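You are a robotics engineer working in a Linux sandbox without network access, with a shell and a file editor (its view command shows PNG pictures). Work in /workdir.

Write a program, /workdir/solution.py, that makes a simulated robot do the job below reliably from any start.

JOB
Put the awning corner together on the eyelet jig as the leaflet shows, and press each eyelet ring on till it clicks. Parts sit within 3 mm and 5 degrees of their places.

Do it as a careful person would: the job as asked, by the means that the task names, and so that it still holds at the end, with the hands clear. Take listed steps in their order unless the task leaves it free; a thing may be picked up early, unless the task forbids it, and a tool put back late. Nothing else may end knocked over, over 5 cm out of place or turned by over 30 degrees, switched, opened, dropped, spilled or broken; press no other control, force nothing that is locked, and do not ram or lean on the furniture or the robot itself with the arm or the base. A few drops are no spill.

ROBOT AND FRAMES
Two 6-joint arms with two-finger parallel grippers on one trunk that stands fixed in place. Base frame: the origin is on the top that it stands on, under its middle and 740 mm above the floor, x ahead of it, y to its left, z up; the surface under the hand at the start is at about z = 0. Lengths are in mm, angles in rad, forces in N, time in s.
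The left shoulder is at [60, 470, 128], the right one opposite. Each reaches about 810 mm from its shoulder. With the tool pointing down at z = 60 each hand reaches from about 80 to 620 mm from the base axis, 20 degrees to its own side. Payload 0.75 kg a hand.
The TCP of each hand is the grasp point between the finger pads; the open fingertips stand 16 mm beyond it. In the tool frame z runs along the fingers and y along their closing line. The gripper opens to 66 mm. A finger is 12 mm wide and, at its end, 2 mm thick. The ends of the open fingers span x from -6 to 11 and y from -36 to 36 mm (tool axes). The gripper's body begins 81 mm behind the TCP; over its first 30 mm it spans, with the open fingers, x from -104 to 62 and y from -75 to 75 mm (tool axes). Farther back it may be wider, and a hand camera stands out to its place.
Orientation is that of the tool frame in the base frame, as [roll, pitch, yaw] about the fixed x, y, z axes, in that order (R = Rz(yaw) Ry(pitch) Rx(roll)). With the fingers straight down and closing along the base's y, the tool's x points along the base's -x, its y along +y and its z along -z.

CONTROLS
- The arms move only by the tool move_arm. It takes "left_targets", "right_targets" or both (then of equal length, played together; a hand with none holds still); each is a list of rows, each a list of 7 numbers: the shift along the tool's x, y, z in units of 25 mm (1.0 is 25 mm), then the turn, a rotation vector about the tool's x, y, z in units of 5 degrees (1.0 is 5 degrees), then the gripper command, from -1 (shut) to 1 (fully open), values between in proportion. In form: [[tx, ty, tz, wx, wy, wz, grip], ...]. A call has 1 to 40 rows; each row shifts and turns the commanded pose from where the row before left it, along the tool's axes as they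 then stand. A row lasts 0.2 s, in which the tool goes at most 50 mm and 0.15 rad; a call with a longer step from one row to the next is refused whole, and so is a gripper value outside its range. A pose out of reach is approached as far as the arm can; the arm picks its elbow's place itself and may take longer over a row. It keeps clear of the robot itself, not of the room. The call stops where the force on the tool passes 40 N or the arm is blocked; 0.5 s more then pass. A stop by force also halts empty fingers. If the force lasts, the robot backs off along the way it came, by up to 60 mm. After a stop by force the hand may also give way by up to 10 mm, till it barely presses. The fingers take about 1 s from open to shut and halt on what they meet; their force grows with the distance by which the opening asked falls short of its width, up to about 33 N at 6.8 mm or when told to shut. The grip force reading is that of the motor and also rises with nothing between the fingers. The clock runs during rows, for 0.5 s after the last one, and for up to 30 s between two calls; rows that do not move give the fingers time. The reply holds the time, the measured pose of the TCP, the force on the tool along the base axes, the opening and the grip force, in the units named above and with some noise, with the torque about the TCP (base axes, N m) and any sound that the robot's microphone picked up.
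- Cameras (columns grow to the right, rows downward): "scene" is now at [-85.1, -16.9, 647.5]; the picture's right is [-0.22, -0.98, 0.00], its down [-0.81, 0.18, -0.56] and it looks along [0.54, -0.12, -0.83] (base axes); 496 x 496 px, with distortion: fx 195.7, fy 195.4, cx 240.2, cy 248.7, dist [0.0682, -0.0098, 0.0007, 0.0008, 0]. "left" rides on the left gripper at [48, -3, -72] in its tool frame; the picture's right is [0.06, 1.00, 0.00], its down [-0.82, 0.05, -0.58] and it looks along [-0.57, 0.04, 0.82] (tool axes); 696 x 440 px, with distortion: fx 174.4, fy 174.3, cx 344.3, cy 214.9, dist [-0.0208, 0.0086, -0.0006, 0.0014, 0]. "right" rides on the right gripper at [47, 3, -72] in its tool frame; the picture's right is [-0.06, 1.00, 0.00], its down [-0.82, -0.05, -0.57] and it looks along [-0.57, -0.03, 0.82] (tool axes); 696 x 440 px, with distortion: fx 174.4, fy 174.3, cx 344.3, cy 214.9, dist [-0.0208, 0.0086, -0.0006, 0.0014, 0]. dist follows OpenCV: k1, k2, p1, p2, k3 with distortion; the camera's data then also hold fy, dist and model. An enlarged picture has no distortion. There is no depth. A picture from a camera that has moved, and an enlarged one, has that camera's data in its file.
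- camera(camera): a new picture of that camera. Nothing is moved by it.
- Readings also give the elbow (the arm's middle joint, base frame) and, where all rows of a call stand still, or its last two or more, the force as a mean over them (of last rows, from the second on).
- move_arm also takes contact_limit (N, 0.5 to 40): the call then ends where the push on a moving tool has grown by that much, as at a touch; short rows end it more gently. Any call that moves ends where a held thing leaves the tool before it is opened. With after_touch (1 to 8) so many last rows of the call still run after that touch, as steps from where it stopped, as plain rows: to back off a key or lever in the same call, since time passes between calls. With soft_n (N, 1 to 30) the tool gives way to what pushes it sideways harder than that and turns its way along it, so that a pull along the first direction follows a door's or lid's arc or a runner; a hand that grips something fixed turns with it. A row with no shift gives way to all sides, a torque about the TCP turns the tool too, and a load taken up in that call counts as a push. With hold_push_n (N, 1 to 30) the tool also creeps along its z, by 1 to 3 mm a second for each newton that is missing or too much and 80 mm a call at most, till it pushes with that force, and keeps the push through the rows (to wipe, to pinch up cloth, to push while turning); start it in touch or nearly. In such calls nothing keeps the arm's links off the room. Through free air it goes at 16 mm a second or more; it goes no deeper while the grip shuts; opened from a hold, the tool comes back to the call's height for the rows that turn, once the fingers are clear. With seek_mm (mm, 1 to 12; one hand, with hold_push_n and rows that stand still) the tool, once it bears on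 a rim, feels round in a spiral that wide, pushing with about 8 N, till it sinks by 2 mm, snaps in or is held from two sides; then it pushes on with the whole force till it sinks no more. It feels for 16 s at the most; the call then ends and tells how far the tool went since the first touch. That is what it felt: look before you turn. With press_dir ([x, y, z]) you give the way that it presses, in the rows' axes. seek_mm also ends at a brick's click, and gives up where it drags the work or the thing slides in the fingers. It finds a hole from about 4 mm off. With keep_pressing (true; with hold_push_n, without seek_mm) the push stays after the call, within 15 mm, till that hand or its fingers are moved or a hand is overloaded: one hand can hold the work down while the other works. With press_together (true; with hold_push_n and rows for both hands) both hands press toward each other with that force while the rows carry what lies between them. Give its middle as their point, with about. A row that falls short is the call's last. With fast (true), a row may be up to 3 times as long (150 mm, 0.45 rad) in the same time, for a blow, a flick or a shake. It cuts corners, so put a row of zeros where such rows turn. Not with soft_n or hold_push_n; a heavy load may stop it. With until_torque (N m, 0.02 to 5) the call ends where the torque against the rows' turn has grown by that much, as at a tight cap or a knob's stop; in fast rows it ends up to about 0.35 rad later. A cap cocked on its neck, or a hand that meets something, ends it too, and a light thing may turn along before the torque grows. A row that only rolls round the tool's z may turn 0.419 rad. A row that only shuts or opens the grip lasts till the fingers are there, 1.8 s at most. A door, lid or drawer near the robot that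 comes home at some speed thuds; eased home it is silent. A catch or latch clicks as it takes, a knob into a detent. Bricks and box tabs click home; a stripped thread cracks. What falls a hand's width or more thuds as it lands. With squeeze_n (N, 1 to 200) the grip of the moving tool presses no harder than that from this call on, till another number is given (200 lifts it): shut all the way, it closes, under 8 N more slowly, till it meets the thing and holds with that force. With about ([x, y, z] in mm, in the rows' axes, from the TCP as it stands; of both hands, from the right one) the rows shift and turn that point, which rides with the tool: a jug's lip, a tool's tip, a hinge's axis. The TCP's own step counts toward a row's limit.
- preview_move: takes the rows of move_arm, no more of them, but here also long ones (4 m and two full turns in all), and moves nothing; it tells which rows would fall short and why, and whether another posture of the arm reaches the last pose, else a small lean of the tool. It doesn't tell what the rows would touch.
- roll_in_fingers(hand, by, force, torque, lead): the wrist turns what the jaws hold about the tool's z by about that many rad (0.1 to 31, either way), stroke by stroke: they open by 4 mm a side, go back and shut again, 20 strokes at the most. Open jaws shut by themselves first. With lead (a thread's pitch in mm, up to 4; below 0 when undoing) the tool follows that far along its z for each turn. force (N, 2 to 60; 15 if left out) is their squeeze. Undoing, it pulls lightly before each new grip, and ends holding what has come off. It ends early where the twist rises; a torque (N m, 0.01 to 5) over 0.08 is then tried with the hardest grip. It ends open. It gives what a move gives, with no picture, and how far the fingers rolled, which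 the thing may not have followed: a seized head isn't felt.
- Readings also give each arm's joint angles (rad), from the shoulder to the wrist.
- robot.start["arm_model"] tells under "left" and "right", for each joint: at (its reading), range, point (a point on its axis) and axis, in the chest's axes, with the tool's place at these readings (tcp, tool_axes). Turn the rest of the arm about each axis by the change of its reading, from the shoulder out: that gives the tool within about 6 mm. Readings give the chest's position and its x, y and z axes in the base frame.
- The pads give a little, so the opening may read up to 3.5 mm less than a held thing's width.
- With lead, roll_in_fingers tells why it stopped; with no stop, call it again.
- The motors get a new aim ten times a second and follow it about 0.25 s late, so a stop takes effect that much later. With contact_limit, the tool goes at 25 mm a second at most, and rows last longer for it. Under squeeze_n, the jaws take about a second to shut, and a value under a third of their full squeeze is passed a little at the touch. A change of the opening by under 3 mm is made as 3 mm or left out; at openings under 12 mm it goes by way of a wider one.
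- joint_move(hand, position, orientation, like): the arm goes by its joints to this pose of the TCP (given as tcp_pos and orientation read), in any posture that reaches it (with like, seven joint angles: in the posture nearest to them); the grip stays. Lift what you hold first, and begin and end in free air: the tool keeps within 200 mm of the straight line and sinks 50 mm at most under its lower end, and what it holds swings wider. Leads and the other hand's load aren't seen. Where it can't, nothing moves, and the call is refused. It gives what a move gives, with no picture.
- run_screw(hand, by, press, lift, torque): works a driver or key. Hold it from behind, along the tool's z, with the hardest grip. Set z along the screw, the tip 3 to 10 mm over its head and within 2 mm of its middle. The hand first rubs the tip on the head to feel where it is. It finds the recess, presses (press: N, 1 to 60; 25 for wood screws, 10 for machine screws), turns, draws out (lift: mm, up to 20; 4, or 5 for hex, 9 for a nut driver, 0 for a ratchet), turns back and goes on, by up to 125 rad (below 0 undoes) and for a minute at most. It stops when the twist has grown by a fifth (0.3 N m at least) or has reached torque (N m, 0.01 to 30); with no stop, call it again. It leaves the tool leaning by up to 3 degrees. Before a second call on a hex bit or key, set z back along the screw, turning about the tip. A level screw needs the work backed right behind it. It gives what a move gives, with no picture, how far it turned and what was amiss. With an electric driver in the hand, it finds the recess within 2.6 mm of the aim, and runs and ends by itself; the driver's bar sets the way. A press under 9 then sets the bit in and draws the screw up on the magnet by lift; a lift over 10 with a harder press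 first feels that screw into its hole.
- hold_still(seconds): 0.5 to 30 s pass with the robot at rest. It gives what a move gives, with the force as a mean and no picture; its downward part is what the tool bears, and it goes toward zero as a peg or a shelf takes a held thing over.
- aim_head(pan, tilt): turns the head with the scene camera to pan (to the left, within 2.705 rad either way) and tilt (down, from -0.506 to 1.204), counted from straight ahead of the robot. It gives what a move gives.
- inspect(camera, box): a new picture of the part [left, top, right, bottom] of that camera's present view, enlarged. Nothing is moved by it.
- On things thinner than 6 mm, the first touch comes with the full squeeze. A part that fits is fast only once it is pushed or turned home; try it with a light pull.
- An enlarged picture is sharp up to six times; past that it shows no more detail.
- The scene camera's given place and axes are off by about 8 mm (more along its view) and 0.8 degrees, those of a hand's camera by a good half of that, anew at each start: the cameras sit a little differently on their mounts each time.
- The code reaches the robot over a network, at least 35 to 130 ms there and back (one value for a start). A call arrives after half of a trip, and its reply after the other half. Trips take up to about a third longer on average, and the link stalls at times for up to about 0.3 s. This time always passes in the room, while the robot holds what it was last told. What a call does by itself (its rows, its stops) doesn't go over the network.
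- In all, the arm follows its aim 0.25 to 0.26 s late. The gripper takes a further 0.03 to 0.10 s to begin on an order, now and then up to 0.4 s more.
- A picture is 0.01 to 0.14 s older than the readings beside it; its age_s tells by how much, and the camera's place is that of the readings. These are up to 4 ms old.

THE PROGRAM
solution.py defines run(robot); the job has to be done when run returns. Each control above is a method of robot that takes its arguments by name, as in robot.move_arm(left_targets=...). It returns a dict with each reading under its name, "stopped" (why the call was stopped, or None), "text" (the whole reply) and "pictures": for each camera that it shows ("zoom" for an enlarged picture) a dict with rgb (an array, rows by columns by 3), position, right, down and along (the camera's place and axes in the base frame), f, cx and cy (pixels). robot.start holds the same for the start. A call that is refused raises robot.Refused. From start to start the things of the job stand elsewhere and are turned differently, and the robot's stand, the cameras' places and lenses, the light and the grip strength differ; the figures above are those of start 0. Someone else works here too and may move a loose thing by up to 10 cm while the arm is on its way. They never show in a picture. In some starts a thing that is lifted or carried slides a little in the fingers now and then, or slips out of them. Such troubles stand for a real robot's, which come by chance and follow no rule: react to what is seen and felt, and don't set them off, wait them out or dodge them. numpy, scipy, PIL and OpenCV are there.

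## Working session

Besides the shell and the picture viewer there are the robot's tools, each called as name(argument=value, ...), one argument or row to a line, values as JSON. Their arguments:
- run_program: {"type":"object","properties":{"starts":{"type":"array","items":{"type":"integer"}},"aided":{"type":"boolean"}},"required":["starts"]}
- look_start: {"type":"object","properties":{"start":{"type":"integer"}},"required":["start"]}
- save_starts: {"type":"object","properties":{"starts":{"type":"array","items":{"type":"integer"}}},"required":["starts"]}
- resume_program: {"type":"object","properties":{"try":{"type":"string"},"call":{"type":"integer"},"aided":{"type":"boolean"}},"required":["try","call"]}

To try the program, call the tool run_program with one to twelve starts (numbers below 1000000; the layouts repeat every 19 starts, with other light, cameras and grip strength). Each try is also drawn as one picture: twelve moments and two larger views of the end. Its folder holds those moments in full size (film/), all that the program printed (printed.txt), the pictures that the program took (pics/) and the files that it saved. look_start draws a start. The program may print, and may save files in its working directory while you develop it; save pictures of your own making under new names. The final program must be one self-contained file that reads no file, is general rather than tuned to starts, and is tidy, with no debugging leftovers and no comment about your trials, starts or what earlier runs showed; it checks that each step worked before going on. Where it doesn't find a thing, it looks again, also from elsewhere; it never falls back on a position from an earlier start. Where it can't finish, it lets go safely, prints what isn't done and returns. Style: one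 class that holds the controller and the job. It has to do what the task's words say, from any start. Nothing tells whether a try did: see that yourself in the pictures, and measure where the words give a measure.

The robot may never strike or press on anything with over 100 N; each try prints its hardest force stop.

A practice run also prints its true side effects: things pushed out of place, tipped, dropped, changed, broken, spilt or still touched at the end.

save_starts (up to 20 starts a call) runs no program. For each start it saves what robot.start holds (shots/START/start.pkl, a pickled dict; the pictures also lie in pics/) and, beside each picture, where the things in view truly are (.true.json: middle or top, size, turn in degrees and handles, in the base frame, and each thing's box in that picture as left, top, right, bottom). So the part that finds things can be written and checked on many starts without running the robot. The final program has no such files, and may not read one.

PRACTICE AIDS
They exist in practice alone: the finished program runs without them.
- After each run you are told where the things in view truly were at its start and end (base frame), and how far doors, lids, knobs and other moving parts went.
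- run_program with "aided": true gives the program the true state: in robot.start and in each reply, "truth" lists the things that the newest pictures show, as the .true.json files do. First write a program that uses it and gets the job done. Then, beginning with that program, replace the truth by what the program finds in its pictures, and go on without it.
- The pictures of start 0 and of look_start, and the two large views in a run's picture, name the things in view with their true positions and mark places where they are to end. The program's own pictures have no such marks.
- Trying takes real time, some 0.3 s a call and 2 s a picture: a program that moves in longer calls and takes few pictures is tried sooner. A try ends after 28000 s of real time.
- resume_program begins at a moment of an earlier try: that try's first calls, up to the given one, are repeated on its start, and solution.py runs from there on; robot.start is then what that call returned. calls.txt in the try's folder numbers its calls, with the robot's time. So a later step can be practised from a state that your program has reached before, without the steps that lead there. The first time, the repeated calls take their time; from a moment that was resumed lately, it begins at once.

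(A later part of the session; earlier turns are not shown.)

```bash
cd /workdir; sed -n 420,860p dev/core.py
```

```text
        self.move(arm, *(kept or [goal]), pace=pace, rest=2)

    def park(self, arm):
        if not arm.parked:
            self.travel(arm, pose([250, arm.points[0, 1], 240], DOWN), 110, pace=45)
            arm.parked = True

    def take_turn(self, arm):
        for other in self.arms:
            if other is not arm:
                self.park(other)

    def set_fingers(self, arm, gap, **options):
        arm.grip = 2 * gap / FULL_GAP - 1
        self.send(arm, [], rest=1, **options)
        self.send(arm, [], rest=2)

    # ---------------------------------------------------------------- pictures

    @staticmethod
    def view_of(picture):
        axes = Rotation.from_matrix(np.c_[picture['right'], picture['down'], picture['along']])
        rgb = picture['rgb']
        return Record(rgb=rgb, image=cv2.GaussianBlur(rgb.astype(np.float32), (0, 0), .8),
                      f=picture['f'], centre=np.array([picture['cx'], picture['cy']]),
                      pose=pose(picture['position'], axes.as_matrix()),
                      free=np.ones(rgb.shape[:2], np.uint8))

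    def enlarge(self, camera, lens, points):
        """An undistorted picture that holds these points of the camera's frame."""
        size = np.array(lens.rgb.shape[1::-1])
        pixels = np.clip(project(lens, points), 0, size)
        low, high = pixels.min(0), pixels.max(0)
        span = size * np.clip(((high - low) / size).max(), 1 / 6, .9)
        corner = np.clip((low + high - span) / 2, 0, size - span)
        box = np.round(np.r_[corner, corner + span]).astype(int).tolist()
        return self.view_of(self.call('inspect', camera=camera, box=box)['pictures']['zoom'])

    def look(self, arm, points):
        """A hand camera's picture of points of the base frame, with the fingers masked out."""
        camera = arm.mount @ arm.camera
        view = self.enlarge(arm.name, arm.lens, apply(inv(self.true_pose(arm) @ camera), points))
        view.arm, view.joints = arm, self.joints(arm)
        refined = self.inverse(arm, view.pose @ inv(arm.camera), view.joints)
        view.joints = view.joints if refined is None else refined
        view.pose = self.true_pose(arm, view.joints) @ camera
        half = self.gap(arm) / 2
        finger = np.array([[6, half - 1, 1], [-6, half - 1, 1], [-19, half - 1, -80], [-19, 400, -80],
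                           [21, 400, -42], [21, half + 22, -42], [6, half + 3, 1]])
        for side in (1, -1):
            self.mask(view, apply(inv(camera), finger * [1, side, 1]))
        return view

    @staticmethod
    def tinted(view, sheet):
        """The picture redrawn dark wherever it has the colour of the sheet that lies about there."""
        leg = np.array([[along, across, SHEET] for along in range(24, 90, 8) for across in (-14, 0, 14)])
        pixels = project(view, apply(inv(view.pose) @ sheet, np.vstack([leg, leg @ turn([0, 0, np.pi / 2])])))
        colours = cv2.GaussianBlur(np.log(np.float32(view.rgb) + 8), (0, 0), .5)
        miss = colours - np.median(sample(colours, pixels[None])[0], 0)
        grey = miss.mean(-1, keepdims=True)
        away = np.sqrt(((miss - grey) ** 2).sum(-1, keepdims=True) + .03 * grey ** 2)
        image = cv2.GaussianBlur(np.repeat(100 + 140 * np.tanh(away / .5), 3, -1), (0, 0), .6)
        return Record(**{**vars(view), 'image': image})

    @staticmethod
    def mask(view, points):
        cv2.fillPoly(view.free, [np.round(project(view, points)).astype(np.int32)], 0)

    # ---------------------------------------------------------------- edge models

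    @staticmethod
    def finger_edges(gap):
        rows = []
        for side in (1, -1):
            y, flip = side * gap / 2, np.array(BRIGHTER) * side
            rows += [segment([3.5, y, 0], [-3.5, y, 0], flip, 8),
                     segment([-5.23, y, -1.9], [-10.13, y, -31.8], flip, 14),
                     segment([13.7, y + side * 7.94, -31.8], [5.62, y + side * 2.26, -2.5], flip, 14)]
        return np.vstack(rows)

    @staticmethod
    def barrel_edges(eye):
        flange = unhidden(circle((0, 0), RIM, FLANGE, ANY, 60), eye, np.zeros(2), TUBE + .5, FLANGE,
                          TUBE_TOP - ANVIL_TOP)
        return np.vstack([flange, circle((0, 0), BORE, TUBE_TOP - ANVIL_TOP, BRIGHTER)])

    @staticmethod
    def ring_edges(eye):
        outer, inner = circle((0, 0), RIM, 6.2, BRIGHTER, 60), circle((0, 0), 13.3, 1.3, DARKER)
        outer[facing(outer, eye), 2] = 0
        inner[facing(inner, eye), 2] = RING_HEIGHT
        return np.vstack([outer, inner])

    @staticmethod
    def sheet_edges(kind, eye):
        """The edges of a sheet in a tinted picture, less those whose wall shows."""
        holes = np.vstack([circle(post, HOLE, SHEET, BRIGHTER, 32) for post in POSTS])
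        holes[:, 3:6] *= -1
        edges = np.vstack([outline(corner_shape(HALF_WIDTH[kind]), SHEET, BRIGHTER, margin=15), holes])
        walls = wall_shown(edges, eye)
        edges[walls > 0, 2] = SHEET / 2
        return edges[walls < .25]

    def post_edges(self, index, eye):
        centre = POSTS[index]
        if index not in self.placed['barrel']:
            foot = circle(centre, 10.1, ANVIL_TOP, ANY, 24)
            base = unhidden(circle(centre, 22.5, ANVIL_TOP, (0, 0, -1)), eye, centre, 10, ANVIL_TOP, PIN_TOP)
            return np.vstack([circle(centre, 8, PIN_TOP, ANY, 24), foot[facing(foot, eye)], base])
        if self.placed['canvas']:
            around = circle(centre, TUBE, TUBE_TOP - 2, DARKER, 24)
            around = around[wall_shown(around, eye) < .05]
        else:
            around = unhidden(circle(centre, RIM, SEAT['canvas'], (0, 0, -1)), eye, centre, TUBE + .5,
                              SEAT['canvas'], TUBE_TOP)
        return np.vstack([circle(centre, BORE, TUBE_TOP, BRIGHTER), around])

    def jig_edges(self, eye):
        board = outline(rectangle(*BOARD), BOARD_TOP, BLUER, margin=4, spacing=6)
        flat = np.vstack([board[~facing(board, eye)],
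                          outline(rectangle(*LABEL), BOARD_TOP, (0, 0, -1), margin=1, spacing=4)])
        for post in POSTS:
            flat = unhidden(flat, eye, post, 23.5, BOARD_TOP, ANVIL_TOP + FLANGE)
            flat = unhidden(flat, eye, post, TUBE + 1, ANVIL_TOP, TUBE_TOP)
        if self.placed['canvas']:
            flat = flat[corner_distance(sight_line(flat, eye, SEAT['leather']), 28) > 4]
        return np.vstack([flat] + [self.post_edges(index, eye) for index in range(3)])

    def edges_of(self, kind):
        if kind in HALF_WIDTH:
            return lambda eye: self.sheet_edges(kind, eye)
        return self.barrel_edges if kind == 'barrel' else self.ring_edges

    # ---------------------------------------------------------------- fitting

    @staticmethod
    def visible(view, model, thing):
        """The model's edges in sight, their pixels and normals, and their pixels per mm."""
        seen_from = inv(view.pose) @ thing
        edges = model(inv(seen_from)[:3, 3])
        points = apply(seen_from, edges[:, :3])
        pixels = project(view, points)
        size = np.array(view.free.shape[::-1])
        column, row = np.clip(pixels, 0, size - 1).astype(int).T
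        keep = (points[:, 2] > 15) & ((pixels > 3) & (pixels < size - 4)).all(1) & (view.free[row, column] > 0)
        along = project(view, points + .1 * edges[:, 3:6] @ seen_from[:3, :3].T) - pixels
        normals = along[:, ::-1] * [-1, 1] / (norm(along, axis=1)[:, None] + 1e-12)
        return edges[keep], pixels[keep], normals[keep], view.f / points[keep, 2]

    @staticmethod
    def contrast(difference, changes):
        plain = ~changes.any(-1)
        return np.where(plain, norm(difference, axis=-1) * .5, (difference * changes).sum(-1))

    def search(self, view, model, guess, span, step, rises=(0,), yaws=(0,)):
        """The pose on a grid around the guess at which the model's edges have the most contrast."""
        image = np.log(cv2.GaussianBlur(view.image, (0, 0), 1) + 20)
        grid = np.arange(-(span // step), span // step + 1) * step
        shifts = np.stack(np.meshgrid(grid, grid, rises), -1).reshape(-1, 3)
        best, found = -np.inf, guess
        for yaw in yaws:
            turned = guess @ level((0, 0, 0), yaw)
            edges, _, normals, scale = self.visible(view, model, turned)
            if len(edges) < 15:
                continue
            pixels = project(view, apply(inv(view.pose) @ turned, edges[:, :3] + shifts[:, None]))
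            reach = normals * np.maximum(.7 * step * scale, 1.5)[:, None]
            change = sample(image, pixels + reach) - sample(image, pixels - reach)
            score = np.clip(self.contrast(change, edges[:, 6:]), -.25, .25)
            score = (score * sample(view.free, pixels)).mean(1)
            if score.max() > best:
                best, found = score.max(), turned @ pose(shifts[score.argmax()])
        return found

    def nearest_edges(self, view, edges, pixels, normals, reach):
        """Along each normal, the offset and the strength of the best edge within reach."""
        steps = np.arange(-np.ceil(reach) - 1, np.ceil(reach) + 1.1, .5)
        across = pixels[:, None] + normals[:, None] * steps[:, None]
        along = (normals[:, ::-1] * [1, -1])[:, None]
        profile = sum(sample(view.image, across + along * side) for side in (-1.5, 0, 1.5)) / 3
        change = (profile[:, 2:] - profile[:, :-2]) / (profile.mean(1, keepdims=True) + 20)
        strength = self.contrast(change, edges[:, None, 6:])
        middle, steps = strength[:, 1:-1], steps[2:-2]
        peaks = np.where((middle >= strength[:, :-2]) & (middle > strength[:, 2:]), middle, 0)
        best = (peaks * np.exp(-.8 * (steps / reach) ** 2)).argmax(1)
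        before, peak, after = (strength[np.arange(len(best)), best + i] for i in range(3))
        fraction = np.clip(.5 * (before - after) / np.minimum(before - 2 * peak + after, -1e-9), -1, 1)
        return steps[best] + .5 * fraction, peaks[np.arange(len(best)), best]

    def fit(self, view, model, guess, spread, reaches=(2.5, 1.6, 1, .7, .7)):
        """Lays the model's edges onto the picture's; spread is how far the guess may be off."""
        spread, change = np.array(spread, float), np.zeros(6)
        result = Record(pose=guess, share=0., count=0, covariance=np.diag(spread ** 2))
        for reach in reaches:
            edges, pixels, normals, scale = self.visible(view, model, guess @ twist(change))
            if len(edges) < 15:
                return result
            reach = max(2.5 * reach / .7, reach * np.median(scale))
            offsets, strength = self.nearest_edges(view, edges, pixels, normals, reach)
            found = pixels + normals * offsets[:, None]
            seen_from = inv(view.pose) @ guess

            def misses(six):
                return ((project(view, apply(seen_from @ twist(six), edges[:, :3])) - found) * normals).sum(1)

            for _ in range(3):
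                miss = misses(change)
                slope = np.array([misses(change + nudge) - miss for nudge in np.eye(6) * 1e-4]).T / 1e-4
                weight = (strength > .015) / (1 + (miss / (.22 * reach)) ** 2) / (.35 * reach) ** 2
                normal = slope.T @ (slope * weight[:, None]) + np.diag(spread ** -2)
                change = change - np.linalg.solve(normal, slope.T @ (weight * miss) + change / spread ** 2)
        agree = (strength > .015) & (np.abs(misses(change)) < .35 * reach)
        return Record(pose=guess @ twist(change), share=agree.mean(), count=agree.sum(), covariance=inv(normal))

    # ---------------------------------------------------------------- calibration

    def calibrate_camera(self, arm):
        """Finds how the hand's camera sits, from the outline of the fingers."""
        hand = self.true_pose(arm)
        view = self.look(arm, apply(hand, [[12, y, z] for y in (-48, 48) for z in (12, -30)]))
        view.free[:] = 1
        hand, edges = self.true_pose(arm, view.joints), self.finger_edges(self.gap(arm))
        guess = self.search(view, lambda eye: edges, hand, 14, 1.4, rises=np.arange(-14, 15, 2))
        fit = self.fit(view, lambda eye: edges, guess, [5, 5, 5, .006, .006, .006])
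        if fit.share > .7:
            arm.mount = inv(fit.pose) @ hand @ arm.mount
        return fit.share > .7

    def learn(self, view, fit):
        """Refines both arms' errors and the jig's pose with a sighting of it; returns that sighting."""
        arm = view.arm
        in_hand = inv(self.true_pose(arm, view.joints)) @ fit.pose
        noise = fit.covariance + np.diag([.7, .7, .7, .004, .004, .004]) ** 2
        own = slice(0, 12) if arm is self.arms[0] else slice(12, 24)

        def misses(state):
            seen = self.true_pose(arm, view.joints, state[own]) @ in_hand
            return twist_of(inv(seen) @ level([*state[24:26], 0], state[26]))

        state = prior = np.r_[self.arms[0].error, self.arms[1].error, self.jig[:2, 3], yaw_of(self.jig)]
        for _ in range(3):
            miss = misses(state)
            slope = np.array([misses(state + nudge) - miss for nudge in np.eye(27) * 1e-5]).T / 1e-5
            surprise, weight = miss + slope @ (prior - state), inv(slope @ self.doubt @ slope.T + noise)
            gain = self.doubt @ slope.T @ weight
            state = prior - gain @ surprise
        if surprise @ weight @ surprise > 60:
            return None
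        self.doubt = self.doubt - gain @ slope @ self.doubt
        self.arms[0].error, self.arms[1].error = state[:12], state[12:24]
        self.jig = level([*state[24:26], 0], state[26])
        return self.true_pose(arm, view.joints) @ in_hand

    def sight_jig(self, arm, span=6):
        """The jig's pose as this hand now sees it, or None."""
        corners = rectangle(*(BOARD + np.array([-1, 1, -1, 1]) * (span + 4)))
        view = self.look(arm, apply(self.jig, np.c_[corners, [20] * 4]))
        step = max(2, span / 14)
        guess = self.search(view, self.jig_edges, self.jig, span, step, rises=np.linspace(-.4, .4, 5) * span,
                            yaws=np.linspace(-1, 1, 5) * span / 600)
        spread = np.r_[[span / 2] * 3, [.015 + span / 900] * 3]
        fit = self.fit(view, self.jig_edges, guess, spread, (2 * step, 1.5 * step, step, 1.6, 1, .7, .7))
        return self.learn(view, fit) if fit.share > .55 and fit.count > 60 else None

    def calibrate_arm(self, arm):
        """Looks at the fingers and at the jig from several sides."""
        self.take_turn(arm)
        good, seen_fingers = 0, False
        for shift, height, yaw in ((0, 170, 0), (-20, 110, -50), (20, 110, 35), (0, 140, -20), (30, 180, 15)):
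            middle = apply(self.jig, MIDDLE) + [10 + shift, 40 * arm.side, height]
            goal = level(middle, np.radians(yaw) * arm.side) @ pose(axes=DOWN)
            self.travel(arm, self.within_reach(arm, goal), 110)
            seen_fingers = seen_fingers or self.calibrate_camera(arm)
            if seen_fingers and self.sight_jig(arm, (64, 30, 14)[good]) is not None:
                good += 1
            if good == 3:
                arm.calibrated = True
                return
        raise RuntimeError(f'the {arm.name} hand could not find its bearings')

    # ---------------------------------------------------------------- survey

    @staticmethod
    def colour_map(views):
        """For each colour, where on the table it shows, seen from above."""
        grid = np.stack(np.meshgrid(MAP_X, MAP_Y, [10], indexing='ij'), -1)[:, :, 0]
        ratios, known = np.zeros(grid.shape, np.float32), np.zeros(grid.shape[:2], bool)
        for view in views:
            points = apply(inv(view.pose), grid)
            pixels = project(view, points)
            size = np.array(view.free.shape[::-1])
            seen = (points[..., 2] > 20) & ((pixels > 0) & (pixels < size - 1)).all(-1)
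            seen &= sample(view.free, pixels) > 0
            colours = np.log(sample(view.image, pixels) + 8)
            middle = colours[seen & (np.abs(grid[..., 0] - 230) < 230) & (np.abs(grid[..., 1]) < 420)]
            blueness = middle[:, 2] - middle[:, 0]
            table = np.median(middle[blueness >= np.median(blueness)], 0)
            ratios[seen], known = colours[seen] - table, known | seen
        distances = []
        for colour in COLOURS.values():
            miss = ratios - np.float32(colour)
            grey = miss.mean(-1, keepdims=True)
            distances.append(((miss - grey) ** 2).sum(-1) + .2 * grey[..., 0] ** 2)
        nearest = np.argmin(distances, 0)
        return {name: np.float32(known & (nearest == index)) for index, name in enumerate(COLOURS)}

    @staticmethod
    def match_shape(layer, distance, radius):
        """The score and pose of the best match of a shape, given by its signed distance."""
        small = cv2.resize(layer, None, fx=.5, fy=.5, interpolation=cv2.INTER_AREA)
        steps = np.arange(-(radius // 4), radius // 4 + 1) * 2 * CELL
        grid = np.stack(np.meshgrid(steps, steps, [0], indexing='ij'), -1)[:, :, 0]
        best = (-np.inf, None)
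        for yaw in np.radians(np.arange(-180, 180, 4)):
            away = distance(grid @ turn([0, 0, yaw]))
            kernel = np.float32(away < 0) - np.float32((away > 0) & (away < 16))
            score = cv2.filter2D(small, -1, kernel / (away < 0).sum(), borderType=cv2.BORDER_CONSTANT)
            row, column = np.unravel_index(score.argmax(), score.shape)
            if score.max() > best[0]:
                best = (score.max(), level([MAP_X[2 * row] + 1, MAP_Y[2 * column] + 1, 0], yaw))
        return best

    @staticmethod
    def band(layer, inner, outer):
        """The mean of a layer over a ring around each place."""
        steps = np.arange(-(outer // CELL), outer // CELL + 1) * CELL
        radius = np.hypot(*np.meshgrid(steps, steps))
        kernel = np.float32((radius >= inner) & (radius <= outer))
        return cv2.filter2D(layer, -1, kernel / kernel.sum(), borderType=cv2.BORDER_CONSTANT)

    def find_leaflet(self, layers):
        white = cv2.morphologyEx(np.uint8(layers['white']), cv2.MORPH_OPEN, np.ones((2, 2)))
        white[MAP_X < 250] = 0
        count, labels, stats, _ = cv2.connectedComponentsWithStats(white)
        central = np.abs(MAP_Y[stats[:, 0] + stats[:, 2] // 2]) < 380
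        areas = np.r_[0, (stats[:, 4] * central)[1:]]
        if areas.max() < 800:
            return None
        rows, columns = np.nonzero(labels == areas.argmax())
        foot = np.percentile(MAP_X[rows], 2)
        ends = MAP_Y[columns[MAP_X[rows] < foot + 40]]
        return Record(foot=foot, low=ends.min(), high=ends.max())

    def read_table(self, views):
        """Finds the jig, the leaflet and the loose parts in pictures of the table."""
        layers = self.colour_map(views)
        grid = np.stack(np.meshgrid(MAP_X, MAP_Y, [0], indexing='ij'), -1)[:, :, 0]
        eye = views[0].pose[:3, 3]

        def lowered(thing, height):
            place = eye + (thing[:3, 3] - eye) * (eye[2] - height) / (eye[2] - 10)
            return level([*place[:2], 0], yaw_of(thing))

        def wood(points):
            posts = norm(points[:, :, None] - POSTS, axis=-1).min(-1)
            return np.maximum(box_distance(points, *BOARD), 23 - posts)

        self.leaflet = self.leaflet or self.find_leaflet(layers)
        free = norm(grid, axis=-1) > 62
        if self.leaflet:
            free &= box_distance(grid, self.leaflet.foot, 900, self.leaflet.low - 15, self.leaflet.high + 15) > 3
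        if self.jig is None:
            score, jig = self.match_shape((layers['wood'] + layers['leather']) * free, wood, 232)
            if score < .6:
                return []
            self.jig = lowered(jig, BOARD_TOP)
        things = []
        for kind, half in HALF_WIDTH.items():
            score, sheet = self.match_shape(layers[kind] * free, lambda points: corner_distance(points, half), 160)
            if score > .45:
                height = SEAT[kind] + 6 if self.over_jig(apply(sheet, MIDDLE)) else BATTEN
                things.append(Record(kind=kind, pose=raised(lowered(sheet, height + SHEET), height)))
        on_jig = box_distance(apply(inv(self.jig), grid), *(BOARD + np.array([-4, 6, -4, 4]))) < 0
        free &= ~on_jig
        dark, white = layers['dark'] + .6 * layers['shade'], layers['white'] * free
        around = self.band(np.maximum(layers['table'] + layers['shade'], on_jig), 29, 38)
        scores = {'ring': self.band(dark, 14, 21) - self.band(layers['dark'], 0, 8) - self.band(dark, 28, 36),
                  'barrel': .75 * self.band(white, 12, 21) + .5 * self.band((1 - layers['table']) * free, 0, 16)
                  - (self.band(white, 0, 22) < .12) - 2 * (1 - around)}
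        for kind, score in scores.items():
            score = score * free * (around > .6)
            while score.max() > .42:
                row, column = np.unravel_index(score.argmax(), score.shape)
                things.append(Record(kind=kind, pose=lowered(pose(grid[row, column]), 5)))
                score[norm(grid - grid[row, column], axis=-1) < 38] = 0
        return [thing for thing in things if self.missing(thing.kind)
                and sum(norm(thing.pose[:2, 3] - place) < 20 for place in self.not_found) < 2]

    def survey(self):
        """Parks the hands and maps the table from the head."""
        for arm in self.arms:
            self.park(arm)
        if self.scene is None:
            self.call('aim_head', pan=0., tilt=1.15)
            self.scene = self.view_of(self.call('camera', camera='scene')['pictures']['scene'])
        views = []
        for side in (1, -1):
            corners = [[x, side * y, 0] for x, y in ((-70, -40), (-70, 400), (150, 620), (600, 620), (600, -40))]
            views.append(self.enlarge('scene', self.scene, apply(inv(self.scene.pose), corners)))
            if self.jig_from_head is not None:
                views[-1].pose = pose(apply(self.jig, MIDDLE) - self.jig_from_head) @ views[-1].pose
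        known = self.jig is not None
        self.loose = self.read_table(views)
        if self.jig is not None and not known:
            self.jig_from_head = apply(self.jig, MIDDLE)

    def add_loose(self, thing):
        """Notes a part, unless it is known already."""
        same = (other.kind == thing.kind and (thing.kind in HALF_WIDTH or norm(other.pose[:2, 3] - thing.pose[:2, 3]) < 30)
                for other in self.loose)
        if not any(same):
            self.loose.append(thing)

    def survey_closely(self):
        """Maps the table with each hand's camera, for what the head does not see."""
        for arm in self.arms:
            self.take_turn(arm)
            self.travel(arm, level([290, 130 * arm.side, 290], 0) @ leaning(-.15), 110)
            corners = [[x, y * arm.side, 0] for x in (20, 560) for y in (-250, 600)]
            for thing in self.read_table([self.look(arm, np.array(corners, float))]):
                self.add_loose(thing)

    def hunt(self, kind):
        """Looks for a part that the head does not see: where it was lost, on the jig, and all over."""
        spots = [] if kind in HALF_WIDTH else self.lost[-1:] + [*apply(self.jig, [MIDDLE, *POSTS])]
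        for spot in spots:
            arm = min(self.arms, key=lambda arm: norm(spot[:2] - arm.points[0, :2]))
            self.take_turn(arm)
            arm.grip = 1.
            over = [min(spot[0] + 25, self.jig[0, 3] + PITCH), spot[1], 135]
            self.travel(arm, self.within_reach(arm, pose(over, DOWN)), 110)
            thing = Record(kind=kind, pose=level([*spot[:2], 0]))
            if self.sight_part(arm, thing, 75, anywhere=True) and not self.note_seated(thing):
                self.add_loose(thing)
            if len(self.known(kind)) >= self.missing(kind):
                return
        self.survey_closely()

    # ---------------------------------------------------------------- planning
```

```bash
cd /workdir; sed -n 860,1281p dev/core.py
```

```text
    def missing(self, kind):
        return NEEDED[kind] - len(self.placed[kind])

    def known(self, kind):
        return [thing for thing in self.loose if thing.kind == kind]

    def seat(self, kind, index=0):
        return self.jig @ pose(POSTS[index] + [0, 0, SEAT[kind]])

    def over_jig(self, point):
        return box_distance(apply(inv(self.jig), point), *BOARD) < 10

    def room_at(self, points, without=None):
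        """How far points are from the jig and from the loose parts, where these are in the way."""
        local = apply(inv(self.jig), points)
        room = norm(local[..., None, :2] - POSTS[:, :2], axis=-1).min(-1) - RIM
        room = np.where(local[..., 2] < BOARD_TOP, box_distance(local, *BOARD), room)
        for thing in self.loose:
            if thing is not without:
                local = apply(inv(thing.pose), points)
                room = np.minimum(room, corner_distance(local, HALF_WIDTH[thing.kind])
                                  if thing.kind in HALF_WIDTH else norm(local[..., :2], axis=-1) - RIM)
        return room

    def crowding(self, hand):
        """The cost of the hand's body coming near the pole or the leaflet."""
        body = apply(hand, HAND_BODY)
        room = norm(body[:, :2] - POLE, axis=1) - POLE_RADIUS
        if self.leaflet:
            face = self.leaflet.foot + LEAFLET_LEAN * body[:, 2]
            room = np.minimum(room, np.max([face - body[:, 0], self.leaflet.low - body[:, 1],
                                            body[:, 1] - self.leaflet.high], 0))
        return max(0, 45 - room.min()) ** 2 / 50

    def awkwardness(self, arm, hand, thing=None):
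        """The cost of a hand's pose: a twisted or stretched arm, and want of room for body and fingers."""
        if not self.reaches(arm, hand, raised(hand, 35)):
            return np.inf
        _, roll, stretch = self.posture(arm, hand)
        cost = roll ** 2 + (max(0, stretch - 530) / 25) ** 2 + self.crowding(hand)
        if thing is None:
            return cost + self.crowding(raised(hand, 30) @ pose([-32, 0, 0]))
        half = OPENING[thing.kind] / 2 + 5
        tips = apply(hand, [[x, side * half, 0] for x in (-7, 9) for side in (1, -1)])
        return cost + max(0, 20 - self.room_at(tips, thing).min()) ** 2 / 12

    def round_grasp(self, arm, kind, place, lean, thing=None):
        """The cost of the best grasp of a barrel or ring, and the hand's pose in its frame."""
        grasps = [level((0, 0, TIP_HEIGHT[kind] + 3), yaw) @ leaning(lean) @ pose([0, 0, 3 - 5 * np.tan(lean)])
                  for yaw in np.radians(np.arange(0, 360, 12))]
        costs = [self.awkwardness(arm, place @ grasp, thing) for grasp in grasps]
        return min(costs) + 10 * lean, grasps[np.argmin(costs)]

    def free_spot(self, arms, without=None):
        """A free place on the table that these hands reach."""
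        spots = np.array([[x, y, 0] for x in range(90, 420, 12) for y in range(-300, 301, 12)], float)
        room = np.minimum(self.room_at(spots, without), norm(spots[:, :2] - POLE, axis=1) - 95)
        far = np.max([norm(spots[:, :2] - arm.points[0, :2], axis=1) for arm in arms], 0)
        return level(spots[np.argmin(np.maximum(far, 450) - 6 * np.minimum(room, 52))])

    def plan_round(self, kind):
        """Which hand takes which barrel or ring how, and to which post; a post of None means a handover."""
        things = self.known(kind)[:self.missing(kind)]
        posts = [index for index in range(3) if index not in self.placed[kind]]
        ways = list(product(self.arms, LEANS))
        picks = [[self.round_grasp(arm, kind, thing.pose, lean, thing) for arm, lean in ways] for thing in things]
        puts = {index: [self.round_grasp(arm, kind, self.seat(kind, index), lean)[0] for arm, lean in ways]
                for index in posts}

        def route(thing, pick, index):
            length = norm(thing.pose[:2, 3] - self.seat(kind, index)[:2, 3]) / 100
            return min((Record(cost=cost + length + extra, arm=arm, thing=thing, grasp=grasp, lean=lean, index=post)
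                        for (arm, lean), (cost, grasp), put in zip(ways, pick, puts[index])
                        for extra, post in ((put, index), (45, None))), key=lambda step: step.cost)

        plans = [[route(*step) for step in zip(things, picks, order)] for order in permutations(posts, len(things))]
        plan = min(plans, key=lambda steps: sum(min(step.cost, 1000) for step in steps))
        step = min(plan, key=lambda step: step.cost + 3 * step.arm.parked - 500 * self.over_jig(step.thing.pose[:3, 3]))
        if step.cost == np.inf:
            raise RuntimeError(f'a {kind} is out of reach')
        return step

    def plan_sheet(self, thing):
        """The hand, and its pose in the sheet's frame, that serve both to take it and to lay it."""
        options = []
        for arm, leg, flip, lean in product(self.arms, (0, -np.pi / 2), (0, np.pi), np.radians(range(-24, 25, 8))):
            grasp = level((0, 0, 0), leg) @ level((SHEET_GRIP, 0, TIP_HEIGHT[thing.kind]), flip) @ leaning(lean)
            lay = self.seat(thing.kind) @ grasp
            cost = self.awkwardness(arm, thing.pose @ grasp, thing) + self.awkwardness(arm, lay)
            options.append((cost + 25 * abs(lean) + 3 * flip, arm, grasp))
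        cost, arm, grasp = min(options, key=lambda option: option[0])
        if cost == np.inf:
            raise RuntimeError(f'the {thing.kind} is out of reach')
        return arm, grasp

    # ---------------------------------------------------------------- taking parts

    def locate(self, view, kind, guess, span, rises, tilts=((0, 0),)):
        """The best fit of a part near a guess, starting from each of some tilts about its middle."""
        sheet, model, step = kind in HALF_WIDTH, self.edges_of(kind), np.clip(span / 16, 1, 2.5)
        middle = pose([33, -33, 0] if sheet else [0, 0, 0])
        if sheet:
            view = self.tinted(view, guess)
        best = None
        for tilt in tilts:
            start = guess @ middle @ twist([0, 0, 0, *tilt, 0]) @ inv(middle)
            start = self.search(view, model, start, span, step, rises,
                                np.linspace(-1, 1, 7) * span / 400 if sheet and span > 5 else (0,))
            fit = self.fit(view, model, start, [3, 3, 4, .07, .07, .03 if sheet else 1e-4],
                           (2 * step if sheet else 1.5 * step, 1.5 * step, step, 1, .7, .7))
            fit.share *= fit.count >= 35
            best = fit if best is None or fit.share > best.share else best
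            if best.share > .8:
                break
        return best

    def sight_part(self, arm, thing, span, anywhere=False):
        """Finds a loose part near where it is expected, and notes its pose; tells whether it is there."""
        sheet = thing.kind in HALF_WIDTH
        extent = rectangle(-28, 138, -138, 28) if sheet else rectangle(-RIM, RIM, -RIM, RIM)
        extent = extent + np.sign(extent) * (span + 4)
        view = self.look(arm, apply(thing.pose, [[*corner, z] for corner in extent for z in (0, 15)]))
        for index in () if sheet else self.placed[thing.kind]:
            self.mask(view, apply(inv(view.pose) @ self.seat(thing.kind, index), circle((0, 0), RIM + 6, 4, ANY)[:, :3]))
        rises = np.arange(0, 50, 6) if anywhere else np.linspace(-.4, .4, 5) * span
        angles = np.arange(8) * np.pi / 4
        tilts = [(0, 0)] + [*np.c_[np.cos(angles), np.sin(angles)] * (.15 if sheet else .3)] * (span > 10)
        fit = self.locate(view, thing.kind, thing.pose, span, rises, tilts)
        if fit.share > .6:
            thing.pose = fit.pose if tilt_of(fit.pose) > .04 else level(fit.pose[:3, 3], yaw_of(fit.pose))
        return fit.share > .6

    def note_seated(self, thing):
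        """Counts a barrel or sheet as placed if it sits in its place."""
        points = POSTS if thing.kind in HALF_WIDTH else POSTS[:1]
        for index in range(NEEDED[thing.kind]):
            off = apply(thing.pose, points) - apply(self.seat(thing.kind, index), points)
            if thing.kind != 'ring' and norm(off[:, :2], axis=1).max() < 4 and np.abs(off[:, 2]).max() < 4:
                self.placed[thing.kind].add(index)
                self.loose = [other for other in self.loose if other is not thing]
                return True
        return False

    def approach(self, arm, thing, grasp):
        """Looks at a part from ever nearer; tells whether the planned grasp still suits it."""
        planned = thing.pose
        self.take_turn(arm)
        arm.grip = 2 * OPENING[thing.kind] / FULL_GAP - 1
        self.travel(arm, self.within_reach(arm, raised(planned @ grasp, 70)), 85)
        if self.sight_part(arm, thing, 36):
            change = twist_of(inv(planned) @ thing.pose)
            if self.note_seated(thing) or norm(change[:3]) > 18 or norm(change[3:]) > .12:
                return False
            self.move(arm, thing.pose @ pose([0, 0, 28]) @ grasp, rest=2)
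            if self.sight_part(arm, thing, 8):
                return not self.note_seated(thing)
        self.not_found.append(planned[:2, 3])
        raise RuntimeError(f'the {thing.kind} is not where it was')

    def take(self, arm, thing, grasp):
        """Picks a part up; grasp is the hand's pose in the part's frame."""
        kind, goal, over = thing.kind, thing.pose @ grasp, thing.pose @ pose([0, 0, 16]) @ grasp
        goal = raised(goal, max(0, -goal[2, 3]))
        self.move(arm, over, pace=12)
        self.settle(arm, over, across=1.8, height=3)
        short = self.descend(arm, goal, 6)
        if abs(short) > 1.1:
            self.descend(arm, goal, 6, beyond=np.clip(short, -2, 2))
        held = inv(self.true_pose(arm)) @ thing.pose
        if inv(held)[2, 3] > {'barrel': 11, 'ring': 5.5}.get(kind, 1.5):
            raise RuntimeError(f'the fingers do not get down beside the {kind}')
        self.set_fingers(arm, 0, squeeze_n=SQUEEZE[kind])
        held = inv(self.true_pose(arm)) @ thing.pose
        held[1, 3] = inv(grasp)[1, 3]
        arm.held = Record(kind=kind, pose=held, source=thing.pose)
        self.loose = [other for other in self.loose if other is not thing]
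        self.check_hold(arm)
        self.rise(arm, 20, pace=10)
        self.check_hold(arm)

    def holds(self, arm):
        return -4.5 < self.gap(arm) - WIDTH[arm.held.kind] < 2.5

    def check_hold(self, arm):
        if not self.holds(arm):
            raise RuntimeError(f'the {arm.held.kind} is not in the fingers')

    def release(self, arm):
        kind, arm.held = arm.held.kind, None
        self.set_fingers(arm, OPENING[kind])
        self.rise(arm, 32)

    def sight_held(self, arm, also=np.zeros((0, 3))):
        """Measures how the part sits in the fingers; returns the picture with the part masked out."""
        self.check_hold(arm)
        kind = arm.held.kind
        sheet = kind in HALF_WIDTH
        shape = np.c_[corner_shape(HALF_WIDTH[kind]), np.zeros(6)] if sheet else circle((0, 0), RIM + 1.5, 0, ANY)[:, :3]
        view = self.look(arm, np.vstack([apply(self.true_pose(arm) @ arm.held.pose, shape * 1.2), also]))
        hand = self.true_pose(arm, view.joints)
        tilts = [(0, 0), (.07, 0), (-.07, 0), (0, .07), (0, -.07)]
        fit = self.locate(view, kind, hand @ arm.held.pose, 5, np.arange(-6, 5, 2), tilts)
        if fit.share < .55:
            raise RuntimeError(f'the {kind} has shifted in the fingers')
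        arm.held.pose = inv(hand) @ fit.pose
        for height in (0, RING_HEIGHT if kind == 'ring' else FLANGE):
            self.mask(view, apply(inv(view.pose) @ fit.pose, shape + [0, 0, height]))
        return view

    def carry(self, arm, place):
        """Brings the held part to a pose, passing above the posts."""
        hand = place @ inv(arm.held.pose)
        self.travel(arm, hand, hand[2, 3] - place[2, 3] + TUBE_TOP + 14, pace=24)
        self.check_hold(arm)

    def set_down(self, arm, place):
        self.carry(arm, raised(place, 18))
        self.descend(arm, place @ inv(arm.held.pose), 5, beyond=1)
        self.loose.insert(0, Record(kind=arm.held.kind, pose=place))
        self.release(arm)

    # ---------------------------------------------------------------- fitting parts

    def lower(self, arm, seat, rest_height, beyond):
        """Lowers the held part over the posts to a height above its seat; tells how far above it stays."""
        hand, entry = seat @ inv(arm.held.pose), ENTRY[arm.held.kind]
        self.move(arm, raised(hand, entry + 14), raised(hand, entry + 4.5), pace=10, rest=2)
        self.settle(arm, raised(hand, entry + 4.5), height=2)
        here = self.true_pose(arm)
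        short = self.descend(arm, raised(here, hand[2, 3] + rest_height - here[2, 3]), 3, beyond)
        self.check_hold(arm)
        return short

    def sight_post(self, view, kind, index):
        """Where a part's seat on a post is, in a picture."""
        shift = POSTS[index] + [0, 0, PIN_TOP]

        def model(eye):
            edges = self.post_edges(index, eye + shift)
            edges[:, :3] -= shift
            return edges

        guess = self.search(view, model, self.jig @ pose(shift), 5, .8)
        fit = self.fit(view, model, guess, [3, 3, .8, .003, .003, 1e-4], (1.2, 1, .7, .7))
        if fit.share < .5:
            raise RuntimeError('a post is not to be seen')
        return apply(fit.pose, [0, 0, SEAT[kind] - PIN_TOP])

    def aim_round(self, arm, index, lean):
        """Sees the held part and its post in one picture; returns the pose that seats the part."""
        kind, seat = arm.held.kind, self.seat(arm.held.kind, index)
        planned = seat @ self.round_grasp(arm, kind, seat, lean)[1]

        def upright(place):
            return level(place, yaw_of(planned @ arm.held.pose))

        hand = raised(upright(seat[:3, 3]), ENTRY[kind] + 20) @ inv(arm.held.pose)
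        aside = pose(-np.r_[hand[:2, 0], 0] * (32 - 60 * np.sin(lean))) @ hand
        if not self.reaches(arm, aside):
            aside = raised(hand, 4) @ twist([-36, 0, 0, 0, -.15, 0])
        self.carry(arm, aside @ arm.held.pose)
        view = self.sight_held(arm, apply(seat, np.c_[rectangle(-28, 28, -28, 28), np.full(4, 6)]))
        return upright(self.sight_post(view, kind, index))

    def press(self, arm, forces):
        """Pushes straight down, ever harder, till a click is heard; then eases off."""
        clicks = self.clicks
        for force in forces:
            joints = self.joints(arm)
            sag, play = self.hang(arm, joints)
            push = self.forward(arm, joints + arm.error[:6])[1][2] * -force / STIFFNESS
            goal = joints + sag + push + np.clip(push, -play, play)
            clicked = self.clicks > clicks
            if not self.send(arm, np.linspace(arm.command, goal, 4)[1:], rest=2) or clicked:
                break
            if self.reading[arm.name + '_contact_force'][2] > 35:
                break
        self.send(arm, np.linspace(arm.command, self.joints(arm) + sag, 5)[1:], rest=1)

    def press_from_above(self, arm, ring):
        """Presses on a ring's top with both fingertips."""
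        hand = self.true_pose(arm)
        top = pose(apply(ring, [0, 0, RING_HEIGHT]) - apply(hand, [5 * np.sign(-hand[2, 0]) * min(1, abs(hand[2, 0]) * 10), 0, 0])) @ hand
        self.set_fingers(arm, 32)
        self.move(arm, raised(top, 5), pace=10, rest=2)
        self.settle(arm, raised(top, 5), height=2)
        self.descend(arm, top, 3, beyond=3)
        self.press(arm, range(16, 38, 4))
        self.rise(arm, 30)

    def place_round(self, kind):
        step = self.plan_round(kind)
        arm, index = step.arm, step.index
        if not self.approach(arm, step.thing, step.grasp):
            return
        self.take(arm, step.thing, step.grasp)
        if index is None:
            spot = self.free_spot(self.arms)
            hand = spot @ self.round_grasp(arm, kind, spot, step.lean, step.thing)[1]
            return self.set_down(arm, level(spot[:3, 3], yaw_of(hand @ arm.held.pose)))
        clicks = self.clicks
        for miss in PECKS:
            seat = pose([*miss, 0]) @ self.aim_round(arm, index, step.lean)
            if self.lower(arm, seat, 0, 2) < ENTRY[kind] - 3.5:
                break
        else:
            raise RuntimeError(f'the {kind} does not go onto its post')
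        if kind == 'ring':
            self.press(arm, range(14, 32, 4))
        self.release(arm)
        thing = Record(kind=kind, pose=seat)
        seen = self.sight_part(arm, thing, 5)
        if kind == 'ring':
            if self.clicks == clicks:
                self.press_from_above(arm, thing.pose)
            if self.clicks == clicks:
                raise RuntimeError('the ring does not click')
            self.placed[kind].add(index)
        elif not (seen and self.note_seated(thing)):
            self.lost.append(seat[:3, 3])
            raise RuntimeError('the barrel does not sit on its anvil')

    def place_sheet(self, kind):
        thing = self.known(kind)[0]
        arm, grasp = self.plan_sheet(thing)
        seat = self.seat(kind)
        if not self.over_jig(apply(thing.pose, MIDDLE)):
            self.take_turn(arm)
            arm.grip = 1.
            self.travel(arm, raised(seat @ grasp, 34), 85)
            jig = self.sight_jig(arm)
            seat = self.seat(kind) if jig is None else jig @ pose([0, 0, SEAT[kind]])
        if not self.approach(arm, thing, grasp):
            return
        self.take(arm, thing, grasp)
        threaded = ENTRY[kind] - 5.5
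        for miss in PECKS:
            self.carry(arm, raised(seat, ENTRY[kind] + 18))
            self.sight_held(arm)
            self.lower(arm, pose([*miss, 0]) @ seat, threaded, 0)
            self.sight_held(arm)
            if apply(inv(seat) @ self.true_pose(arm) @ arm.held.pose, POSTS)[:, 2].max() < ENTRY[kind] - 2:
                break
        else:
            raise RuntimeError(f'the {kind} does not go over the barrels')
        if kind == 'canvas':
            self.descend(arm, raised(self.true_pose(arm), -threaded), 3, beyond=1)
        self.release(arm)
        thing.pose = seat
        if not (self.sight_part(arm, thing, 5) and self.note_seated(thing)):
            raise RuntimeError(f'the {kind} does not lie flat')

    # ---------------------------------------------------------------- the job

    def let_go(self, arm):
        """Puts back what the hand holds, or notes where it was lost."""
        if arm.held and self.holds(arm):
            place = arm.held.source
            if arm.held.kind not in HALF_WIDTH and self.over_jig(place[:3, 3]):
                place = level(self.free_spot([arm])[:3, 3], yaw_of(self.true_pose(arm) @ arm.held.pose))
            self.set_down(arm, place)
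        elif arm.held:
            self.lost.append(self.true_pose(arm)[:3, 3])
            self.release(arm)

    def advance(self):
        """Does the next thing that the job needs."""
        if self.jig is None:
            self.survey_closely()
            if self.jig is None:
                raise RuntimeError('the jig is not to be seen')
        for arm in self.arms:
            if not arm.calibrated:
                self.calibrate_arm(arm)
                if all(arm.calibrated for arm in self.arms):
                    self.leaflet = None
                    self.survey()
                return
        kind = next(kind for kind in NEEDED if self.missing(kind))
        if len(self.known(kind)) < self.missing(kind):
            self.hunt(kind)
        if self.known(kind):
            (self.place_sheet if kind in HALF_WIDTH else self.place_round)(kind)
        elif self.missing(kind):
            raise RuntimeError(f'no {kind} in sight')

    def work(self, upset=True):
        setbacks = 0
        for _ in range(70):
            if setbacks > MOST_SETBACKS or not any(map(self.missing, NEEDED)):
                break
            try:
                if upset:
                    for arm in self.arms:
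                        self.let_go(arm)
                    self.survey()
                upset = False
                self.advance()
            except (RuntimeError, self.robot.Refused) as setback:
                print(f'Setback: {setback}.')
                setbacks, upset = setbacks + 1, True

    def run(self):
        for arm in self.arms:
            self.anchor(arm)
        self.work()
        self.finish()

    def finish(self):
        for arm in self.arms:
            try:
                self.let_go(arm)
                self.park(arm)
            except (RuntimeError, self.robot.Refused) as setback:
                print(f'The {arm.name} hand could not clear away: {setback}.')
        undone = [f'{self.missing(kind)} {kind}' for kind in NEEDED if self.missing(kind)]
        print('Not fitted: ' + ', '.join(undone) + '.' if undone else 'The awning corner is together.')


def run(robot):
    AwningCorner(robot).run()
```

```bash
cd /workdir; cat dev/dbg.py; cat dev/mk.py; cat dev/t1.py; cat dev/off.py; ls; ls runs runs/010 | head -60
```

```text
import pickle, traceback, sys, zlib, base64, time as _time
np.set_printoptions(precision=2, suppress=True, linewidth=220)
_B = AwningCorner
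_print = print
def print(*a):
    if AwningCorner.me: AwningCorner.me.p('PRINT', *a)
    _print(f'[{AwningCorner.me.n}]', *a)
class AwningCorner(_B):
    n = 0; nf = 0; log = []; fits = []; out = []; me = None; kind = None; states = {}; verbose = 0; mute = 0
    def p(self, *a):
        self.out.append(f"[{self.n} t{self.reading['time_s']}] " + ' '.join(str(x) for x in a))
    def call(self, control, **k):
        self.n += 1
        r = _B.call(self, control, **k)
        self.log.append((self.n, control, k, {a: b for a, b in r.items() if a != 'pictures'}, [None if a.command is None else a.command.copy() for a in self.arms]))
        known = ('left_', 'right_', 'chest', 'head pan', 'time_s', 'left joints', 'right joints')
        extra = [l for l in r['text'].split('\n') if not l.startswith(known)]
        if extra and control not in ('inspect', 'camera'): self.p('   TEXT', control, extra, sys._getframe(2).f_code.co_name)
        return r
    def state(self, arm):
        H = self.true_pose(arm)
        return f"{arm.name} at {H[:3,3]} tilt {np.degrees(H[:2,2])} F {self.reading[arm.name+'_contact_force']} gap {self.gap(arm)} {self.reading[arm.name+'_gripper_force']}"
    def settle(self, arm, goal, **k):
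        n = self.n; a = goal[:3,3] - self.true_pose(arm)[:3,3]; _B.settle(self, arm, goal, **k); H = self.true_pose(arm)
        self.p('  settle', self.n - n, 'from', a, 'to', goal[:3,3] - H[:3,3], np.degrees(turn_of(goal @ inv(H))), 'bias', (arm.bias*1000).round())
    def record(self, view, model, guess, r, who):
        self.nf += 1
        self.p(f' fit{self.nf}', who, f'share {r.share:.2f} n {r.count}', 'at', r.pose[:3,3], 'tilt', np.degrees(r.pose[:2,2]), 'yaw', round(np.degrees(yaw_of(r.pose)),2), 'd', r.pose[:3,3]-guess[:3,3])
        im = view.rgb[..., ::-1].copy(); im[view.free == 0] = im[view.free == 0] * .7 + np.array([60, 0, 0])
        e, px, nn, sc = self.visible(view, model, r.pose)
        if len(e):
            off, st = self.nearest_edges(view, e, px, nn, max(2.5, .7*np.median(sc)))
            for q, o, s in zip(px, off, st):
                cv2.circle(im, tuple(np.round(q*16).astype(int).tolist()), 16, (0,220,0) if abs(o) < .35*max(2.5, .7*np.median(sc)) and s > .015 else (0,0,255), -1, cv2.LINE_AA, 4)
        cv2.imwrite(f'fit{self.nf:03d}.jpg', im, [1, 90])
        self.fits.append(dict(n=self.n, nf=self.nf, who=who, jpg=cv2.imencode('.png', view.rgb)[1], f=view.f, centre=view.centre, pose=view.pose.copy(), free=cv2.imencode('.png', view.free)[1], guess=guess, fit=r.pose, share=r.share, placed={k: set(v) for k, v in self.placed.items()}, kind=self.kind, jig=self.jig, hand=self.true_pose(view.arm, view.joints)))
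    def fit(self, view, model, guess, spread, *a, **k):
        r = _B.fit(self, view, model, guess, spread, *a, **k)
        if not self.mute: self.record(view, model, guess, r, sys._getframe(1).f_code.co_name)
        return r
    def locate(self, view, kind, guess, *a, **k):
        self.mute = 1; self.kind = kind
        try: r = _B.locate(self, view, kind, guess, *a, **k)
        finally: self.mute = 0
        self.record(self.tinted(view, guess) if kind in HALF_WIDTH else view, self.edges_of(kind), guess, r, sys._getframe(1).f_code.co_name + ':' + kind)
        return r
    def learn(self, view, fit):
        r = _B.learn(self, view, fit)
        if r is None: self.p('  learn REJECTED'); return r
        res = twist_of(inv(self.jig) @ r)
        self.p('  learn', 'res', res[:3], np.degrees(res[3:]), 'dq', np.degrees(view.arm.error[:6]).round(1), 'jig', self.jig[:2,3])
        return r
    def calibrate_camera(self, arm):
        r = _B.calibrate_camera(self, arm); self.p('  mount', twist_of(arm.mount)[:3], np.degrees(twist_of(arm.mount)[3:])); return r
    def listing(self): return [(t.kind, t.pose[:3,3].round().tolist()) for t in self.loose]
    def survey(self, *a):
        _B.survey(self, *a); self.p('SURVEY', None if self.jig is None else self.jig[:2,3], self.leaflet and [int(x) for x in vars(self.leaflet).values()], self.listing())
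    def survey_closely(self, *a):
        _B.survey_closely(self, *a); self.p('CLOSE SURVEY', self.listing())
    def hunt(self, kind):
        print('hunt', kind); _B.hunt(self, kind); self.p('HUNTED', self.listing())
    def approach(self, arm, thing, grasp):
        H = thing.pose @ grasp
        self.p('APPROACH', thing.kind, arm.name, thing.pose[:3,3], 'yaw', round(np.degrees(yaw_of(H @ pose(axes=DOWN)))), 'lean', np.degrees(H[:2,2]).round(), 'posture', np.array(self.posture(arm, H)), 'crowd', round(self.crowding(H),1))
        return _B.approach(self, arm, thing, grasp)
    def take(self, arm, thing, grasp):
        _B.take(self, arm, thing, grasp); self.p('  took', self.state(arm), 'tips in part', inv(arm.held.pose)[:3,3])
    def sight_held(self, arm, *x):
        a = arm.held.pose.copy(); r = _B.sight_held(self, arm, *x); d = twist_of(inv(a) @ arm.held.pose)
        self.p('  held', inv(arm.held.pose)[:3,3], 'change', d[:3], np.degrees(d[3:])); return r
    def lower(self, arm, seat, *a, **k):
        r = _B.lower(self, arm, seat, *a, **k); self.p('LOWER', arm.held.kind, 'short', round(r,2), 'side', (self.true_pose(arm) @ arm.held.pose)[:2,3]-seat[:2,3], self.state(arm)); return r
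    def set_down(self, arm, place):
        print('set down', arm.held.kind, place[:3,3].round()); return _B.set_down(self, arm, place)
    def send(self, arm, commands, rest=0, **o):
        r = _B.send(self, arm, commands, rest, **o)
        if self.verbose: self.p('     press', self.state(arm))
        return r
    def checkpoint(self):
        st = {k: v for k, v in vars(self).items() if k != 'robot'}
        st['reading'] = {k: v for k, v in st['reading'].items() if k != 'pictures'}
        st = pickle.loads(pickle.dumps(st))
        for v in [a.lens for a in st['arms']] + [st['scene']]:
            v.rgb = v.rgb * 0; v.image = None
        self.states[self.n] = zlib.compress(pickle.dumps(st)); self.p('CHECKPOINT', self.n)
    def advance(self):
        self.checkpoint(); return _B.advance(self)
    def press(self, arm, *a, **k):
        self.verbose = 1; r = _B.press(self, arm, *a, **k); self.verbose = 0; return r
    def press_from_above(self, *a):
        print('press from above'); return _B.press_from_above(self, *a)

def run(robot):
    t = _time.process_time()
    if 'STATE' in globals():
        j = AwningCorner.__new__(AwningCorner); vars(j).update(pickle.loads(zlib.decompress(base64.b64decode(STATE)))); j.robot = robot
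    else:
        j = AwningCorner(robot)
    AwningCorner.me = j
    try:
        if 'experiment' in globals(): experiment(j)
        elif 'STATE' in globals(): j.work(False); j.finish()
        else: j.run()
    except Exception:
        j.p(traceback.format_exc()); print(traceback.format_exc()[-500:])
    print('cpu', round(_time.process_time()-t))
    open('trace.txt', 'w').write('\n'.join(j.out) + '\n')
    pickle.dump(j.states, open('states.pkl', 'wb'))
    pickle.dump((j.log, j.fits, {k: v for k, v in robot.start.items() if k != 'pictures'}), open('log.pkl', 'wb'))
"""mk.py [RUN CALL [experiment.py]]: builds solution.py for tests"""
import sys,pickle,base64
s=open('dev/core.py').read()+open('dev/dbg.py').read()
if len(sys.argv)>2:
    s+='\nSTATE = %r\n'%base64.b64encode(pickle.load(open(sys.argv[1]+'/states.pkl','rb'))[int(sys.argv[2])])
for f in sys.argv[3:]: s+='\n'+open(f).read()
open('solution.py','w').write(s)
import sys,glob,json,pickle,time;sys.path.insert(0,'dev')
from core import *;from sheet import sheet
np.set_printoptions(precision=2,suppress=True,linewidth=200)
runs=sorted(glob.glob('runs/01[01]_start*'),key=lambda r:int(r.split('start')[1])%19)
ims=[]
for k,r in enumerate(runs):
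    L=pickle.load(open(r+'/log.pkl','rb'));J=AwningCorner(Record(start=L[0][2]))
    V=[J.view_of(x[2]['pictures']['zoom']) for x in L if x[0]=='inspect' and x[1]['camera']=='scene']
    t=time.time();th=J.read_table(V);t=time.time()-t
    T=json.load(open(glob.glob(f'shots/{k}/pics/*scene*.true.json')[0]))['things']
    s=''
    for x in th:
        c=apply(x.pose,[55,-55,0]) if x.kind in HALF_WIDTH else x.pose[:3,3]
        d=min([(np.round(c[:2]-q['centre'][:2]) ,q['yaw']) for q in T if x.kind in q['name']]+[(np.array([999,999]),0)],key=lambda a:norm(a[0]))
        s+=f" {x.kind[0]}{x.score:.2f}({d[0][0]:.0f},{d[0][1]:.0f}"+(f",{np.degrees(yaw_of(x.pose))-90-d[1]:.0f})" if x.kind in HALF_WIDTH else ')')
    lf=[q['centre'] for q in T if q['name']=='leaflet']
    print(k,J.jig[:2,3].round(),round(np.degrees(yaw_of(J.jig))),J.leaflet and np.array([J.leaflet.foot,J.leaflet.low,J.leaflet.high])-(np.array([lf[0][0]-96,lf[0][1]-210,lf[0][1]+210]) if lf else 0),s)
    ly=J.colour_map(V);col={'table':(200,150,100),'shade':(130,90,60),'canvas':(0,120,0),'leather':(0,60,200),'wood':(80,190,240),'dark':(20,20,20),'white':(255,255,255)}
    ims.append(np.uint8(sum(ly[n][...,None]*c for n,c in col.items()))[::-1,::-1].copy())
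print(t)
sheet(ims,4,'dev/a.png',500,list(range(19)))
import pickle, numpy as np, sys, cv2
sys.path.insert(0,'/workdir/dev')
from core import *
np.set_printoptions(precision=2, suppress=True, linewidth=220)
def load(run):
    log,fits,st=pickle.load(open(run+'/log.pkl','rb'));st['pictures']=pickle.load(open('shots/0/start.pkl','rb'))['pictures']
    return AwningCorner(Record(start=st)),log,fits
def view(F):
    rgb=cv2.imdecode(F['jpg'],1)
    return Record(rgb=rgb,image=cv2.GaussianBlur(rgb.astype(np.float32),(0,0),.8),f=F['f'],centre=F['centre'],pose=F['pose'],free=cv2.imdecode(F['free'],0))
def overlay(J,v,model,P,name,base=None):
    im=(v.rgb if base is None else np.uint8(np.clip(base,0,255)))[...,::-1].copy()
    e,px,nn,sc=J.visible(v,model,P)
    off,st=J.nearest_edges(v,e,px,nn,max(2.5,.7*np.median(sc)))
    for q,o,s in zip(px,off,st):
        cv2.circle(im,tuple(np.round(q*16).astype(int).tolist()),16,(0,220,0) if abs(o)<.35*max(2.5,.7*np.median(sc)) and s>.015 else (0,0,255),-1,cv2.LINE_AA,4)
    cv2.imwrite(name,im)
def show(r): return f'share {r.share:.2f} n {r.count} at {r.pose[:3,3]} tilt {np.degrees(r.pose[:2,2])} yaw {np.degrees(yaw_of(r.pose)):.2f} sd {np.sqrt(np.diag(r.covariance))[:3]}'
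dev
pics
runs
shots
solution.py
start0
runs:
002_start1
003_start4
004_start4
005_start4
006_start4
007_start4
007_start9
008_start4
009_start0
009_start1
010_start19
010_start2
010_start20
010_start3
010_start4
010_start5
010_start6
010_start7
010_start8
010_start9
011_start10
011_start11
011_start12
011_start13
011_start14
011_start15
011_start16
011_start17
011_start18
012_start3
013_start3
013_start5
014_start3
015_start3
015_start5ls: cannot access 'runs/010': No such file or directory
```

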